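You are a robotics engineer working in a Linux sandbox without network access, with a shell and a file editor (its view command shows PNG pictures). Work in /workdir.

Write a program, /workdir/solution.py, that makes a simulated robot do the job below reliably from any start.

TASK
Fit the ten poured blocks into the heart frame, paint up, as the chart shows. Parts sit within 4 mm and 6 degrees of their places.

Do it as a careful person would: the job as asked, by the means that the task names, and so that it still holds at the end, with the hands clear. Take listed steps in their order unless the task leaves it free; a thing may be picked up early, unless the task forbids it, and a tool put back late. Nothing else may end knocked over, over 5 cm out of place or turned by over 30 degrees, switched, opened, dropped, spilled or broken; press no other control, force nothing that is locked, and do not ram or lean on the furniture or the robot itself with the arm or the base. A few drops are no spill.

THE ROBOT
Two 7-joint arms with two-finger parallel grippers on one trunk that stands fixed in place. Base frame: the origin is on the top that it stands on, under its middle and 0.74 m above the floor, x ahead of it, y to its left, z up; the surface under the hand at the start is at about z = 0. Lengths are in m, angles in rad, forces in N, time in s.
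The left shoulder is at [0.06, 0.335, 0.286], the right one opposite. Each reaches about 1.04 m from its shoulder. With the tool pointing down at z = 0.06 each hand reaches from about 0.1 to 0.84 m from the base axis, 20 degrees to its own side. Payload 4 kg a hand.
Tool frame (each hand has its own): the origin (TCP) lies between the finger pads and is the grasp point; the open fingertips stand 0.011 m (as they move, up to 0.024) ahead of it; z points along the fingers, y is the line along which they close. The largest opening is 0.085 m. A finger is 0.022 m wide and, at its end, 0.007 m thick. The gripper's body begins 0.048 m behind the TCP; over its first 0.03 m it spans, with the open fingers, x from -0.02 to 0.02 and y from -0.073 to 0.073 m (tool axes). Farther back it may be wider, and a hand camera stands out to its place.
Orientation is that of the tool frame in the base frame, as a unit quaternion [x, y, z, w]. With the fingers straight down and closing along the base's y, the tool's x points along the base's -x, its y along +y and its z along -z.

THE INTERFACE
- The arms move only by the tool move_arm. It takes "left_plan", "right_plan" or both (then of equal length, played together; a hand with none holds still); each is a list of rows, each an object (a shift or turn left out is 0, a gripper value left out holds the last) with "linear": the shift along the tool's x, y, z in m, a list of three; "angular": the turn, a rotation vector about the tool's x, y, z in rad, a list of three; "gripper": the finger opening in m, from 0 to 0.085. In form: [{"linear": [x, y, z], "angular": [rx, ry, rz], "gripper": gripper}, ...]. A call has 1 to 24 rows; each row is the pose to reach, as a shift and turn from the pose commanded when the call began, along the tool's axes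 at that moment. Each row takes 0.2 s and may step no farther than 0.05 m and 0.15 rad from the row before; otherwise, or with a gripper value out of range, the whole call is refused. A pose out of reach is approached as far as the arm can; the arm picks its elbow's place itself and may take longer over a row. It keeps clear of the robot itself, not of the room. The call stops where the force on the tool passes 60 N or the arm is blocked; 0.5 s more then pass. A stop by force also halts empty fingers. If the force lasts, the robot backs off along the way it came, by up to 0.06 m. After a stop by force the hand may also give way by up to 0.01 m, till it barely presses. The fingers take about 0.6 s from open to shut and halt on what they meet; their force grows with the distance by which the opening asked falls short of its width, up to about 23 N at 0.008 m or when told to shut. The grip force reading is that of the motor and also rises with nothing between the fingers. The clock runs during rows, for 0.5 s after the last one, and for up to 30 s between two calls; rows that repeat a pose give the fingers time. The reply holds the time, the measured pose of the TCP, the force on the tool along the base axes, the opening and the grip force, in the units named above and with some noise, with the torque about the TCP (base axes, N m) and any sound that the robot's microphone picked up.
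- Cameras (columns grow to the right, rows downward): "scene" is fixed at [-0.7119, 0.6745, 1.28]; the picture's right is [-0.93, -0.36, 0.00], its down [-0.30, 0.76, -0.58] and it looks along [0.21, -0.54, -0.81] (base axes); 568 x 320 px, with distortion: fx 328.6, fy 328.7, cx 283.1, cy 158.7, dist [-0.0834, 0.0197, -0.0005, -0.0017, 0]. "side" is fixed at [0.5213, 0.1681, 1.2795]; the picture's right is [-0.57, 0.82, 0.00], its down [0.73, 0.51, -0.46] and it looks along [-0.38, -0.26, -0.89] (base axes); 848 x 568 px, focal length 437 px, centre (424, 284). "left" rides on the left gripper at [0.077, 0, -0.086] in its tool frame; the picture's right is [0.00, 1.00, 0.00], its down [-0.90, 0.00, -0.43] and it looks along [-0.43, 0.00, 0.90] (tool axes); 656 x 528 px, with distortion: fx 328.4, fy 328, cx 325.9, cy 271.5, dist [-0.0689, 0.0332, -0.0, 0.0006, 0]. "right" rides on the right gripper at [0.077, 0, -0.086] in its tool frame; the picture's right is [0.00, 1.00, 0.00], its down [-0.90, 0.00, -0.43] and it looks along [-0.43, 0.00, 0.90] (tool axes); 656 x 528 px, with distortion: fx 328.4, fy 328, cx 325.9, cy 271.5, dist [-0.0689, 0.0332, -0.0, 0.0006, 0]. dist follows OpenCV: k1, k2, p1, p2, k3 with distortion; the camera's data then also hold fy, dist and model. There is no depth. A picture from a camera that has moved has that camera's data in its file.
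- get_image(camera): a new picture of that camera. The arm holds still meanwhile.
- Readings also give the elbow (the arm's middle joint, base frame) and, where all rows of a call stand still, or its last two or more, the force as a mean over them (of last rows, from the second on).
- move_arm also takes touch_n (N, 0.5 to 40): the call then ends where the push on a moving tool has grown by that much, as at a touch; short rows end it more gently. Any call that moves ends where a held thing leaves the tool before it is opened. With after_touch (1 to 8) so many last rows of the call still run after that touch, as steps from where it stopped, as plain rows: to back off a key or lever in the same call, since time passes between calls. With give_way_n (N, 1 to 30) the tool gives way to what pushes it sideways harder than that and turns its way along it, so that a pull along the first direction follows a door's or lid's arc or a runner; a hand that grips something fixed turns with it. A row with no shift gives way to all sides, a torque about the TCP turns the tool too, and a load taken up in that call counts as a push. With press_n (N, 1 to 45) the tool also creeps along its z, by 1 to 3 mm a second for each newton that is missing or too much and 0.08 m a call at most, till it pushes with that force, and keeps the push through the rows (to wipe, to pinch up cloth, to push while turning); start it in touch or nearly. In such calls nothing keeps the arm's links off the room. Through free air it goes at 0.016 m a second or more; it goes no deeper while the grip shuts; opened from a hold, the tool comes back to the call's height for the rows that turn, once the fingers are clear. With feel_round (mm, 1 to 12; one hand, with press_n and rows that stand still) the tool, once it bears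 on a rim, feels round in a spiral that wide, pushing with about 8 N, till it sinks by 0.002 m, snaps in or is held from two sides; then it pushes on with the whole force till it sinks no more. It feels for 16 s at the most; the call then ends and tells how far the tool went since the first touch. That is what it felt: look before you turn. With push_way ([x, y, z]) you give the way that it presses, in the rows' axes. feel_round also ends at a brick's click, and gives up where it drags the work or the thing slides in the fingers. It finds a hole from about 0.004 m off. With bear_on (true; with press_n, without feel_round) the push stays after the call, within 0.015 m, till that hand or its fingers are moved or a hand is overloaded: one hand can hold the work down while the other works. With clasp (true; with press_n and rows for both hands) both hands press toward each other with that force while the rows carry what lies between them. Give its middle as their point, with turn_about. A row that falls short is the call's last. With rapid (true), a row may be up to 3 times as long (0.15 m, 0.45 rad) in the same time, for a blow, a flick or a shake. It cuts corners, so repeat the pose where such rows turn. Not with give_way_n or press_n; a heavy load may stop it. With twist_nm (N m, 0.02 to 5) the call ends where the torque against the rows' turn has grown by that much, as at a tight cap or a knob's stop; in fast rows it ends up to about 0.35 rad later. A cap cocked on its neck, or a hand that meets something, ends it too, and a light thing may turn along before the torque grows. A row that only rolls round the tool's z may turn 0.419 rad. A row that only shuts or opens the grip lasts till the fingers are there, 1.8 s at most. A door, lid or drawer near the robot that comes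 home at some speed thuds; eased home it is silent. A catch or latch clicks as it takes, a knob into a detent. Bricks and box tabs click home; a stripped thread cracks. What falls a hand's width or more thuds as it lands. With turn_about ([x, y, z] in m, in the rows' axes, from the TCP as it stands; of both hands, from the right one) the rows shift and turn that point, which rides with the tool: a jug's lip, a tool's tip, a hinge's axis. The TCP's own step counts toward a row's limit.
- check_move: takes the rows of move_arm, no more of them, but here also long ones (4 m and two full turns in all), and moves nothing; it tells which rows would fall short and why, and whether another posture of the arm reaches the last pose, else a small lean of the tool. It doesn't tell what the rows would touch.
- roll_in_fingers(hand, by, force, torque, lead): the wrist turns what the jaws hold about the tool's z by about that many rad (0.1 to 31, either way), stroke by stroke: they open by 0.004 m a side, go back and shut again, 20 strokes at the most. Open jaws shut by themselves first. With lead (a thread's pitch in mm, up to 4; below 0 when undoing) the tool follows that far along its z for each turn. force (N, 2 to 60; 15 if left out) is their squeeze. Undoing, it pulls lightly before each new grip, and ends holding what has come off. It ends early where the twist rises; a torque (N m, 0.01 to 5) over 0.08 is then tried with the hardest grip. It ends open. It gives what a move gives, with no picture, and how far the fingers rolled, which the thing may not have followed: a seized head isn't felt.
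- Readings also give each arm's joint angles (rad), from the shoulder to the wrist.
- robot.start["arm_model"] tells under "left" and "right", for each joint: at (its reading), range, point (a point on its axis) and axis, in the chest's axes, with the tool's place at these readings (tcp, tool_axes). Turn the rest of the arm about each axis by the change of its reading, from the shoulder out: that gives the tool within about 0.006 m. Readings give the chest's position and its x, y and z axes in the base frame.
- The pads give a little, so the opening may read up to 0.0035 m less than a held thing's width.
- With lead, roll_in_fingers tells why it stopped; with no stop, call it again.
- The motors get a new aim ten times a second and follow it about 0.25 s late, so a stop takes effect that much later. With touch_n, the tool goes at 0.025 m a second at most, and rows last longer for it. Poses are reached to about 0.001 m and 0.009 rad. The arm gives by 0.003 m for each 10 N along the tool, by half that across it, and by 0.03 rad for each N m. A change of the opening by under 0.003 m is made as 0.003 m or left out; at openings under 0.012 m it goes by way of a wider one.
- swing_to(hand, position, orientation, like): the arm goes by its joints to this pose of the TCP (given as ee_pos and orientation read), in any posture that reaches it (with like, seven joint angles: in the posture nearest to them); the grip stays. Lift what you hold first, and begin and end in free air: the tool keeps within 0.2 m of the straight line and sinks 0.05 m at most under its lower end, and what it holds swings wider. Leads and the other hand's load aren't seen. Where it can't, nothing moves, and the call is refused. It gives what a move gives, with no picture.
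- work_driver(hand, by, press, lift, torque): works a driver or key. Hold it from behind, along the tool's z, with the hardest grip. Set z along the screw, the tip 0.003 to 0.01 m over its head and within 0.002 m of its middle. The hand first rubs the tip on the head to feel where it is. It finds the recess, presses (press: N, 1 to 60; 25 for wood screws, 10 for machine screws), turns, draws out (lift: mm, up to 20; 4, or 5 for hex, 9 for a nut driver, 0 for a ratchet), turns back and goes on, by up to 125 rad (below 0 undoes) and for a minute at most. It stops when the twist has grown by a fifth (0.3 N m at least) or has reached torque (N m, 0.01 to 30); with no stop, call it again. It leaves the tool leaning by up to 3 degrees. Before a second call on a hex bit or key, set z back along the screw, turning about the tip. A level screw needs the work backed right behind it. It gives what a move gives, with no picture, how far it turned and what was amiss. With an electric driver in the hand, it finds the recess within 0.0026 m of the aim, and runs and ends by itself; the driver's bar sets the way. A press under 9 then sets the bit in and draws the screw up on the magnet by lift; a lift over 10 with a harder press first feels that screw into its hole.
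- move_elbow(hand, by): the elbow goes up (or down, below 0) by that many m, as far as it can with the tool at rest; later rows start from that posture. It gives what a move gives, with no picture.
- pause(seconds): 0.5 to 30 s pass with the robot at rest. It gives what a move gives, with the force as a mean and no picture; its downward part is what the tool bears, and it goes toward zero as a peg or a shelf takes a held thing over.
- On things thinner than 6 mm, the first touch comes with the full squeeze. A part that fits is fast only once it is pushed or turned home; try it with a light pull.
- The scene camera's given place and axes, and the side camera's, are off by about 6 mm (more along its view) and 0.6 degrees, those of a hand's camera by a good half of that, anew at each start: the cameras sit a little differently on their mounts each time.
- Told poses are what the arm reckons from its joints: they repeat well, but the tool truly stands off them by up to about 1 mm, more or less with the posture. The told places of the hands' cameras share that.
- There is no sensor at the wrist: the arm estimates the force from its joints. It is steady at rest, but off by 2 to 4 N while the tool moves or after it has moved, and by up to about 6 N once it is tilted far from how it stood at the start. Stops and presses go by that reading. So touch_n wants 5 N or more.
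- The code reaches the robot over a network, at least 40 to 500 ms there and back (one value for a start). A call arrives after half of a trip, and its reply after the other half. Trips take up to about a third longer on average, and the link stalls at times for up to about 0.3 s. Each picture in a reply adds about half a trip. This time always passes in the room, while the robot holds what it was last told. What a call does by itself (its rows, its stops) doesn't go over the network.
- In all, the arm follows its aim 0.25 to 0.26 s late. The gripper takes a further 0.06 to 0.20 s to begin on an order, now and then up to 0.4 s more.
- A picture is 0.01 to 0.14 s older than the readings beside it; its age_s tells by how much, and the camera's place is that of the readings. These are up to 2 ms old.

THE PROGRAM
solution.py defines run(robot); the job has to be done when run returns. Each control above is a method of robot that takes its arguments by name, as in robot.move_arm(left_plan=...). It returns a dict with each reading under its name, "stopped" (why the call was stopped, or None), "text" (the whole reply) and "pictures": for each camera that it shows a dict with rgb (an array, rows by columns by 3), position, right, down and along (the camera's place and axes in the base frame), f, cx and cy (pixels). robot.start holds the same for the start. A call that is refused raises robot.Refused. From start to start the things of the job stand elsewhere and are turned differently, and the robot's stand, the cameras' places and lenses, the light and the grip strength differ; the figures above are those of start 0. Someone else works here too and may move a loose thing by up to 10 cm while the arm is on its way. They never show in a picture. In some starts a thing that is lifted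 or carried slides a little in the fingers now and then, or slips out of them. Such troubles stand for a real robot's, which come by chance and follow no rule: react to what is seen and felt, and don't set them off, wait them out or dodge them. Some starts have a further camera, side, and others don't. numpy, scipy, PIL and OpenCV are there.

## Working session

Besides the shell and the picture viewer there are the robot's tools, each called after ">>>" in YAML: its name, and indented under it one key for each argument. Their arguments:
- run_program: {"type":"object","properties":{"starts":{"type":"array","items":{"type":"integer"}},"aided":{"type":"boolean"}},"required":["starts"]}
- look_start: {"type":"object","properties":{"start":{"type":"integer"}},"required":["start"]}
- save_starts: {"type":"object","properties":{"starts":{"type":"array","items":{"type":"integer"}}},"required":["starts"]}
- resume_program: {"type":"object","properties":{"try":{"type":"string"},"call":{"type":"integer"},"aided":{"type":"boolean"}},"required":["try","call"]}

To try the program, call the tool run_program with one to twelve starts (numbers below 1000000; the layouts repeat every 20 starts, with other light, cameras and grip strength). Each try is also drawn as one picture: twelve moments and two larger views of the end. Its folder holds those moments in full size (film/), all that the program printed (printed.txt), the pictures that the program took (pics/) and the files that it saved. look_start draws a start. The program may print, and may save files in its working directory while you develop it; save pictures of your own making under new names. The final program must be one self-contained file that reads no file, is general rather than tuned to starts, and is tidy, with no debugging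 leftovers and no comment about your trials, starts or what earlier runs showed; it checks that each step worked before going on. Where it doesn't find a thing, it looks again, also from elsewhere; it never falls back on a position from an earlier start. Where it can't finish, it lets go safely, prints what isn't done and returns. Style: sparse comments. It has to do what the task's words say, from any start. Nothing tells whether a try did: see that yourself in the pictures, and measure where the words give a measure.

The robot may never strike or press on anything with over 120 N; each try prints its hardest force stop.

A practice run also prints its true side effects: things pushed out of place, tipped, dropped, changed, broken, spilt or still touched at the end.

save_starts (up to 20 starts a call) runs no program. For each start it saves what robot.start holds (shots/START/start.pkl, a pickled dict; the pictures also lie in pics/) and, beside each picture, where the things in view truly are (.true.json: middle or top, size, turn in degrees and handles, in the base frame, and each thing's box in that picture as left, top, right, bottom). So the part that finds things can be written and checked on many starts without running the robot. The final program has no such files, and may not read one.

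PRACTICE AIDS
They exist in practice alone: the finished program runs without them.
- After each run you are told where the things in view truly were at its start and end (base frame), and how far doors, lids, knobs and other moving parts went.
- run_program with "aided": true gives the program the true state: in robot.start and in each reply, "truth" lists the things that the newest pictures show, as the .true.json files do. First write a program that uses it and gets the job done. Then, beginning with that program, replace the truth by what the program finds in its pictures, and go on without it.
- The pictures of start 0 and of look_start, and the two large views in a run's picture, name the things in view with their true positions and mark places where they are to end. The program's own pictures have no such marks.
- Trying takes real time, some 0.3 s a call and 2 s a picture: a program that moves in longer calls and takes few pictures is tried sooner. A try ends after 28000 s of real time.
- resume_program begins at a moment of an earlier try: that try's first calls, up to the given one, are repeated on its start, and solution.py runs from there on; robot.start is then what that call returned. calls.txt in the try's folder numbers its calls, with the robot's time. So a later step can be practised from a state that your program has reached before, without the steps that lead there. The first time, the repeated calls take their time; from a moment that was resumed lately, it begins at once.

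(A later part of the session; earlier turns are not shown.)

```bash
cd /workdir; ls; ls dev runs; wc -l dev/*.py; cat dev/p1_geometry.py dev/p3_arm.py
```

```text
dev
dev_v1
pics
runs
shots
solution.py
start0
v
dev:
base.py
blockfit.pkl
build.sh
cam.py
chartfit.pkl
chartp.npy
e1.py
e2.py
e3.py
e4.py
e5.py
e6.py
ed.py
explore005.py
fitblocks.py
fitchart.py
fitedges.py
fitframe.py
geo.py
h_drop.py
h_toss.py
m0.npy
mont.py
p1_geometry.py
p2_vision.py
p2_x_solid.py
p3_arm.py
p4_scene.py
p5_job.py
rp.py
src.py
sum.sh
t.py
t1.py
t2.py
tail.py
tpaint.py
ts.py
tv1.py

runs:
002_start14
003_start0
004_start0
005_start0
006_start0
007_start0
007_start1
007_start2
007_start3
008_start11
008_start15
008_start6
009_start12
009_start15
009_start8
009_start9
    63 dev/base.py
    28 dev/cam.py
   180 dev/e1.py
   453 dev/e2.py
    44 dev/e3.py
   126 dev/e4.py
    17 dev/e5.py
    69 dev/e6.py
     5 dev/ed.py
   120 dev/explore005.py
    38 dev/fitblocks.py
    45 dev/fitchart.py
    31 dev/fitedges.py
    52 dev/fitframe.py
    25 dev/geo.py
    47 dev/h_drop.py
    38 dev/h_toss.py
     9 dev/mont.py
   275 dev/p1_geometry.py
   272 dev/p2_vision.py
   147 dev/p2_x_solid.py
   177 dev/p3_arm.py
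   243 dev/p4_scene.py
   616 dev/p5_job.py
    41 dev/rp.py
  1730 dev/src.py
    17 dev/t.py
    21 dev/t1.py
    10 dev/t2.py
   105 dev/tail.py
    81 dev/tpaint.py
    31 dev/ts.py
    29 dev/tv1.py
  5185 total
"""Fits the ten poured blocks into the heart frame, paint up, in the chart's order.

The paint pattern is read from the chart, and each block is known and measured by it. A block is
lowered into the frame where it has most room, slid home, and checked after it is let go.
"""
import itertools
from collections import Counter, namedtuple
from contextlib import suppress

import cv2
import numpy as np
from numpy.lib.stride_tricks import sliding_window_view
from numpy.linalg import inv, norm
from scipy.optimize import least_squares
from scipy.spatial import ConvexHull, cKDTree
from scipy.spatial.transform import Rotation

MM = 0.001

# The puzzle, in the frame's axes: origin in the middle of its top, y toward the lobes.
FRAME_HALF = np.array([108, 102]) * MM
FRAME_TOP, RECESS = 29 * MM, 9 * MM
LOBE, LOBE_RADIUS = np.array([37.1, 29.05]) * MM, 52.9 * MM
WIDTH, KERF, WALL_GAP = 35 * MM, 0.7 * MM, 1.1 * MM
DRIP = 10 * MM  # how far the paint has run down the sides
LOW, MEDIUM, TALL = 20 * MM, 31 * MM, 42 * MM
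# A cut is its y in the middle of the strip (mm) and its slope.
PIECES = (
    ("left low block", -2, None, None, LOW),
    ("right low block", 2, None, None, LOW),
    ("upper left medium block", -1, (43.0, 0.389), None, MEDIUM),
    ("middle left medium block", -1, (-1.2, -0.358), (43.0, 0.389), MEDIUM),
    ("lower left medium block", -1, None, (-1.2, -0.358), MEDIUM),
    ("upper right medium block", 1, (37.4, 0.418), None, MEDIUM),
    ("middle right medium block", 1, (-5.4, 0.475), (37.4, 0.418), MEDIUM),
    ("lower right medium block", 1, None, (-5.4, 0.475), MEDIUM),
    ("upper tall block", 0, (5.3, 0.504), None, TALL),
    ("lower tall block", 0, None, (5.3, 0.504), TALL),
)

# The chart, in its own axes: origin in the middle of the drawn heart, z out of the card.
CHART_SCALE, CHART_LINE = 1.374, 0.42 * MM
CHART_SLOPE, CHART_HEART_Z, CHART_DEPTH = np.radians(62), 0.127, 0.193
CHART_CARD = (-0.15, 0.27), (-0.144, 0.156)


def pose(xyz=(0, 0, 0), yaw=0.0, pitch=0.0, roll=0.0):
    T = np.eye(4)
    T[:3, :3] = Rotation.from_euler("ZYX", [yaw, pitch, roll]).as_matrix()
    T[:3, 3] = xyz
    return T


def from_twist(v):
    T = np.eye(4)
    T[:3, :3] = Rotation.from_rotvec(v[3:]).as_matrix()
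    T[:3, 3] = v[:3]
    return T


def to_twist(T):
    return np.r_[T[:3, 3], Rotation.from_matrix(T[:3, :3]).as_rotvec()]


def apply(T, points):
    """Carries points (3D, or 2D ones in the plane z = 0) by T."""
    points = np.asarray(points, float)
    return points @ T[:3, :points.shape[-1]].T + T[:3, 3]


def yaw_of(T):
    return np.arctan2(T[1, 0], T[0, 0])


def tilt_of(T):
    return np.arccos(np.clip(T[2, 2], -1, 1))


def wrap(angle):
    return (angle + np.pi) % (2 * np.pi) - np.pi


def levelled(T, z):
    return pose((T[0, 3], T[1, 3], z), yaw_of(T))


def lifted(T, dz):
    return pose((0, 0, dz)) @ T


def turned(vector, axis, angle):
    return Rotation.from_rotvec(axis * angle / (norm(axis) + 1e-12)).apply(vector)


def grid(xs, ys):
    return np.stack(np.meshgrid(xs, ys), -1)


def at_z(points, z):
    return np.c_[points, np.full(len(points), z)]


def heart_outline(inset):
    r = LOBE_RADIUS - inset
    angles = np.linspace(-np.pi / 4, np.arccos(-LOBE[0] / r), 36)
    lobe = LOBE + r * np.c_[np.cos(angles), np.sin(angles)]
    return np.vstack([[0, LOBE[1] - LOBE[0] - r * np.sqrt(2)], lobe, lobe[-2::-1] * [-1, 1]])


def clip(polygon, normal, limit):
    """The part of a polygon where normal . p <= limit."""
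    over = polygon @ normal - limit
    kept = []
    for a, b, da, db in zip(polygon, np.roll(polygon, -1, 0), over, np.roll(over, -1)):
        if da <= 0:
            kept.append(a)
        if da * db < 0:
            kept.append(a + (b - a) * da / (da - db))
    return np.array(kept)


def outside(polygon, points):
    """Signed distance of 2D points from a polygon, positive outside it."""
    edge = np.roll(polygon, -1, 0) - polygon
    dx, dy = points[..., None, 0] - polygon[:, 0], points[..., None, 1] - polygon[:, 1]
    t = np.clip((dx * edge[:, 0] + dy * edge[:, 1]) / (edge ** 2).sum(1), 0, 1)
    distance = np.sqrt(((dx - t * edge[:, 0]) ** 2 + (dy - t * edge[:, 1]) ** 2).min(-1))
    crossed = ((dy >= 0) != (dy >= edge[:, 1])) & ((dy * edge[:, 0] - dx * edge[:, 1]) * edge[:, 1] > 0)
    return np.where(crossed.sum(-1) % 2, -distance, distance)


def along(polygon, step, corner=0.0):
    """Points and outward normals round an anticlockwise polygon, kept that far from its corners."""
    edge = np.roll(polygon, -1, 0) - polygon
    length = norm(edge, axis=1)
    way = edge / length[:, None]
    ends = np.r_[0, np.cumsum(length)]
    s = np.arange(step / 2, ends[-1], step)
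    corners = ends[:-1][(way * np.roll(way, 1, 0)).sum(1) < 0.95]
    s = s[np.abs(wrap((s[:, None] - corners) * 2 * np.pi / ends[-1])).min(1) * ends[-1] / (2 * np.pi) >= corner]
    k = np.searchsorted(ends, s) - 1
    return polygon[k] + way[k] * (s - ends[k])[:, None], way[k][:, ::-1] * [1, -1]


def within(polygon, step):
    points = grid(*[np.arange(a + step / 2, b, step) for a, b in zip(polygon.min(0), polygon.max(0))]).reshape(-1, 2)
    return points[outside(polygon, points) < 0]


def wall(polygon, height, step):
    """Points and outward normals on a wall that hangs down from a polygon."""
    rim, normals = along(polygon, step)
    count = round(height / step)
    return (np.vstack([at_z(rim, -height * (k + 0.5) / count) for k in range(count)]),
            np.tile(at_z(normals, 0), (count, 1)))


OPENING = heart_outline(0)
FRAME_OUTLINE = FRAME_HALF * np.array([[-1, -1], [1, -1], [1, 1], [-1, 1]])


class Block:
    """A piece of the heart. Its origin is on its top, midway between its parallel sides."""
    CELLS = (1.2 * MM, 0.5 * MM)

    def __init__(self, name, strip, lower, upper, height):
        self.name, self.strip, self.height = name, strip, height
        x = strip * (WIDTH + KERF)
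        outline = heart_outline(WALL_GAP)
        for side in (1, -1):
            if strip != 2 * side:
                outline = clip(outline, np.array([side, 0]), side * x + WIDTH / 2)
        for side, cut in ((-1, lower), (1, upper)):
            if cut:
                normal = side * np.array([-cut[1], 1]) / np.hypot(1, cut[1])
                outline = clip(outline, normal, normal @ [x, cut[0] * MM] - KERF / 2)
        ends = LOBE[1] - 11 * MM, LOBE[1] + 11 * MM
        if abs(strip) < 2:
            sides = [outline[np.abs(outline[:, 0] - x - s * WIDTH / 2) < 1e-6, 1] for s in (1, -1)]
            ends = max(s.min() for s in sides), min(s.max() for s in sides)
        self.home = pose((x, np.mean(ends), height - RECESS))
        self.outline = outline - self.home[:2, 3]
        self.rim = np.vstack([self.outline, along(self.outline, 3 * MM)[0]])
        low, high = self.outline.min(0), self.outline.max(0)
        self.grids = [grid(np.arange(low[0], high[0], c), np.arange(low[1], high[1], c)) for c in self.CELLS]
        self.depths = [-outside(self.outline, g) for g in self.grids]
        cap = within(self.outline, 6 * MM)
        self.shell = np.vstack([at_z(cap, 0), at_z(cap, -height)] + [at_z(self.rim, -height * k / 5) for k in range(6)])

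        # It can be pinched along its x and along its z: the width, and the area for the pads.
        flank = within(np.array([[-1, -1], [1, -1], [1, 0], [-1, 0]]) * [(ends[1] - ends[0]) / 2, height], self.CELLS[1])
        self.pinches = {0: (WIDTH, np.c_[np.zeros(len(flank)), flank]),
                        2: (height, at_z(self.grids[1][self.depths[1] > 0], -height / 2))}
        self.centre = self.pinches[2][1].mean(0)
        hull = ConvexHull(self.outline)
        self.normals = np.vstack([[0, 0, -1], [0, 0, 1], at_z(hull.equations[:, :2], 0)])
        self.radii = ((self.corners(np.eye(4)) - self.centre) @ self.normals.T).max(0)
        lengths = norm(np.diff(self.outline[hull.simplices], axis=1)[:, 0], axis=1)
        self.sides = [k for k in 2 + np.flatnonzero(lengths > 20 * MM) if self.face_toward(self.normals[k]) == k]
        self.paint = self.pose = self.last_seen = None

    def corners(self, T, depth=None):
        return apply(T, np.vstack([at_z(self.outline, 0), at_z(self.outline, -(depth or self.height))]))

    def gap(self, T, points):
        """The least signed distance between the block at T and these points."""
        local = apply(inv(T), points)
        local = local[norm(local, axis=1) < 0.1]
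        over = np.c_[outside(self.outline, local[:, :2]), np.abs(local[:, 2] + self.height / 2) - self.height / 2]
        return (norm(np.maximum(over, 0), axis=1) + np.minimum(over.max(1), 0)).min(initial=np.inf)

    def face_toward(self, way):
        """The face that lies this way from the centre: the one it settles on, if that way is down."""
        return np.argmax(self.normals @ way / self.radii)

    def set_on(self, down):
        """Its pose on the table, over the origin, with this direction of its own pointing down."""
        T = np.eye(4)
        T[:3, :3] = Rotation.align_vectors([[0, 0, -1]], [down])[0].as_matrix()
        T[:3, 3] = -np.r_[apply(T, self.centre)[:2], self.corners(T)[:, 2].min()]
        return T

    def pinch_poses(self, up, axis, lean, shift, depth):
        """The tool's poses, in the block's axes, for a pinch from above that overlaps by about that depth."""
        width, area = self.pinches[axis]
        across = np.eye(3)[axis]
        down = across * up[axis] - up
        down = turned(down / norm(down), across, lean)
        sideways = np.cross(across, down)
        middle = area.mean(0) + shift * sideways
        reached = np.sort(((area - middle) @ down)[np.abs((area - middle) @ sideways) < 11 * MM])
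        for tip in reached[int(depth * 22 * MM / self.CELLS[1] ** 2):][:1]:
            for flip in (1, -1):
                T = pose(middle + down * (tip - finger_reach(width)))
                T[:3, :3] = np.c_[flip * sideways, flip * across, down]
                yield T


def finger_reach(opening):
    """How far the fingertips stand ahead of the TCP."""
    return 11 * MM + np.sqrt((57.15 * MM) ** 2 - (opening / 2 - 5.6 * MM) ** 2) - 43.64 * MM


def finger_boxes(opening):
    """Boxes (low corner, high corner) round the two fingers, in the tool's axes."""
    y, z = opening / 2 / MM, finger_reach(opening) / MM
    right = np.array([[[-11, y, z - 7], [11, y + 7.5, z]],
                      [[-11, y, z - 36], [11, y + 14, z - 7]],
                      [[-18, y - 4, z - 68], [18, y + 33, z - 36]]]) * MM
    return np.vstack([right, np.sort(right * [1, -1, 1], axis=1)])


def finger_parts(opening):
    """Convex sets of points that cover what the hand's camera sees of the fingers."""
    y, z = opening / 2 / MM, finger_reach(opening) / MM
    pad = [(y + 1, z - 1), (y + 7, z - 1), (y + 12, z - 11), (y + 12, z - 40), (y + 1, z - 40)]
    links = [(y + 1, z - 38), (y + 13, z - 38), (y + 33, z - 43), (y + 48, z - 80), (8, z - 80)]
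    return [np.array([(x, side * b, c) for x in (-11, 11) for b, c in part]) * MM
            for side in (1, -1) for part in (pad, links)]


BODY_BOXES = np.array([[[-20, -70, -95], [20, 70, -48]],
                       [[-56, -18, -120], [-28, 18, -79]],
                       [[-39, -25, -150], [39, 25, -94]], [[-25, -39, -150], [25, 39, -94]],
                       [[-46, -30, -340], [46, 30, -150]], [[-30, -46, -340], [30, 46, -150]],
                       [[30, -8, -124], [70, 8, -100]], [[63, -22, -114], [100, 22, -79]],
                       [[30, -46, -205], [82, 46, -126]]]) * MM


def box_gap(boxes, points):
    """Least signed distance between points and boxes."""
    if not len(points):
        return np.inf
    over = np.maximum(boxes[:, None, 0] - points, points - boxes[:, None, 1])
    return (norm(np.maximum(over, 0), axis=2) + np.minimum(over.max(2), 0)).min()


# A stance is the tool's x, y, z, its yaw (unwound), its lean about the line of closing and its roll.
DOWN = np.diag([-1.0, 1.0, -1.0, 1.0])
WRIST, REACH = 0.31, (0.25, 0.72)


class Setback(Exception):
    """A step did not work; it may be tried again."""


def tool_at(stance):
    return pose(stance[:3], *stance[3:]) @ DOWN


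def stance_of(tool):
    return np.r_[tool[:3, 3], Rotation.from_matrix((tool @ DOWN)[:3, :3]).as_euler("ZYX")]


def shifted(stance, shift):
    return stance + np.r_[shift, 0, 0, 0]


def raised(stance, dz):
    return shifted(stance, (0, 0, dz))


def backed(stance, distance):
    """The stance drawn upward along the faces of the pads."""
    across = tool_at(stance)[:3, 1]
    way = [0, 0, 1] - across * across[2]
    return shifted(stance, way * distance / norm(way))


def apart(a, b):
    return max(np.abs(a - b)[:3].max(), 0.1 * np.abs(a - b)[3:].max())


def stance_for(T, held):
    """The stance that brings a thing, held at that pose in the tool, to the pose T."""
    stance = stance_of(T @ inv(held))
    if abs(stance[5]) < 0.03:
        stance[5] = 0
    return shifted(stance, T[:3, 3] - (tool_at(stance) @ held)[:3, 3])


def in_steps(stances, step, turn):
    steps = []
    for a, b in zip(stances, stances[1:]):
        count = int(max(norm((b - a)[:3]) / step, norm((b - a)[3:]) / turn) + 0.999)
        steps.extend(np.linspace(a, b, max(count, 1) + 1)[1:])
    return steps


class Arm:
    def __init__(self, robot, name):
        self.robot, self.name, self.side = robot, name, 1 if name == "left" else -1
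        joints = np.array(robot.start["arm_model"][name]["point"]) + robot.start["chest position"]
        self.shoulder = np.r_[joints[0, :2], joints[1, 2]]
        self.read(robot.start)
        picture = robot.start["pictures"][name]
        camera = pose(picture["position"])
        camera[:3, :3] = Rotation.from_matrix(np.c_[picture["right"], picture["down"], picture["along"]]).as_matrix()
        self.mount = self.told_mount = inv(self.tool) @ camera
        self.calibrated = False

    def read(self, reply):
        self.tool = pose(reply[self.name + "_ee_pos"])
        self.tool[:3, :3] = Rotation.from_quat(reply[self.name + "_orientation"]).as_matrix()
        self.opening = reply[self.name + "_grip_width"]
        self.joints = reply[self.name + "_joint angles"]
        self.stance = self.unwound(stance_of(self.tool), self.joints[6])

    def wrist(self, stance):
        return apply(tool_at(stance), [0, 0, -WRIST]) - self.shoulder

    def winding(self, stance):
        """The angle that the last joint takes, roughly."""
        x, y, _ = self.wrist(stance)
        return np.pi - self.side * (stance[3] - np.arctan2(y, x))

    def unwound(self, stance, winding=0.0):
        turns = np.round((self.winding(stance) - winding) / (2 * np.pi))
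        return stance + [0, 0, 0, self.side * 2 * np.pi * turns, 0, 0]

    def onward(self, stance):
        """The stance, wound as the arm now is."""
        return self.unwound(stance, self.winding(self.stance))

    def upright(self, point, winding):
        """A stance with the fingers straight down, as near to the point as the arm reaches."""
        way = point[:2] - self.shoulder[:2]
        rise = point[2] + WRIST - self.shoulder[2]
        radius = np.clip(norm(way), REACH[0] + 0.02, np.sqrt((REACH[1] - 0.03) ** 2 - rise ** 2))
        yaw = np.arctan2(way[1], way[0]) + self.side * (np.pi - winding)
        return np.r_[self.shoulder[:2] + way * radius / norm(way), point[2], yaw, 0, 0]

    def strain(self, stance):
        """How awkward a stance is; infinite where it is out of reach."""
        wrist = self.wrist(stance)
        spare = min(norm(wrist) - REACH[0], REACH[1] - norm(wrist))
        if spare < 0:
            return np.inf
        nearest = np.clip(-self.shoulder[:2] @ wrist[:2] / (wrist[:2] @ wrist[:2]), 0, 1)
        past_mast = norm(self.shoulder[:2] + nearest * wrist[:2])
        return 20 * max(0.05 - spare, 0) + 60 * max(0.14 - past_mast, 0) + 5 * max(abs(self.winding(stance)) - 2.6, 0)

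    def arc(self, start, goal, bulge):
        """Stances round the shoulder from one stance to another."""
        ends = [stance[:2] - self.shoulder[:2] for stance in (start, goal)]
        t = np.linspace(0, 1, 7)
        radius = np.interp(t, [0, 1], [norm(end) for end in ends]) + bulge * np.sin(np.pi * t)
        angle = np.interp(t, [0, 1], [np.arctan2(end[1], end[0]) for end in ends])
        stances = np.linspace(start, goal, len(t))
        stances[:, :2] = self.shoulder[:2] + radius[:, None] * np.c_[np.cos(angle), np.sin(angle)]
        return stances

    def rows(self, stances, **extra):
        rows, last = [], np.zeros(3)
        for stance in stances:
            twist = to_twist(inv(self.tool) @ tool_at(stance))
            axis = twist[3:] / (norm(twist[3:]) + 1e-12)
            last = twist[3:] + axis * 2 * np.pi * np.round((last - twist[3:]) @ axis / (2 * np.pi))
            rows.append(dict(linear=twist[:3].tolist(), angular=last.tolist(), **extra))
        return {self.name + "_plan": rows}

    def reaches(self, stances):
        picked = [stances[int(k)] for k in np.linspace(0, len(stances) - 1, min(len(stances), 24)).round()]
        try:
            return "fall short" not in self.robot.check_move(**self.rows(picked))["text"]
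        except self.robot.Refused:
            return False

    def follow(self, stances, step=0.04, opening=None, **guards):
        """Moves through the stances; tells whether the arm got there without being stopped."""
        extra = {} if opening is None else {"gripper": float(opening)}
        lags = 0
        while len(stances):
            steps = in_steps([self.stance, *stances], step, min(0.125, 8 * step))
            now, stances = steps[:23], steps[23:]
            reply = self.robot.move_arm(**self.rows(now, **extra), **guards)
            self.read(reply)
            if reply["stopped"]:
                return False
            if apart(self.stance, now[-1]) > 0.008:
                lags += 1
                reached = np.argmin([apart(self.stance, stance) for stance in now])
                if lags > 2 or apart(self.stance, now[reached]) > 0.02:
                    return False
                stances = now[reached:] + stances
        return True

    def raise_elbow(self):
        if abs(self.joints[2]) > 0.9:
            with suppress(self.robot.Refused):
                self.read(self.robot.move_elbow(hand=self.name, by=0.3))

    def grip(self, opening):
        self.read(self.robot.move_arm(**{self.name + "_plan": [{"gripper": float(opening)}] * 2}))

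    def view(self):
        picture = self.robot.get_image(camera=self.name)["pictures"][self.name]
        return View(picture, self.mount, self.tool, self.opening)


def fit_mount(told, sightings):
    """The camera's pose on the tool, from pairs of the tool's pose and the frame's pose in the camera."""
    corners = FRAME_OUTLINE * 0.7
    first = sightings[0][0] @ told @ sightings[0][1]

    def misfit(v):
        frame = apply(pose((v[6], v[7], FRAME_TOP), v[8]), corners)
        errors = [(apply(tool @ told @ from_twist(v[:6]) @ seen, corners) - frame) / [1, 1, 2] for tool, seen in sightings]
        return np.r_[np.ravel(errors), v[:3] * 0.15, v[3:6] * 0.08] / MM

    best = least_squares(misfit, np.r_[np.zeros(6), first[:2, 3], yaw_of(first)], x_scale=0.01)
    return told @ from_twist(best.x[:6]), np.sqrt((best.fun[:-6] ** 2).mean()) * MM
```

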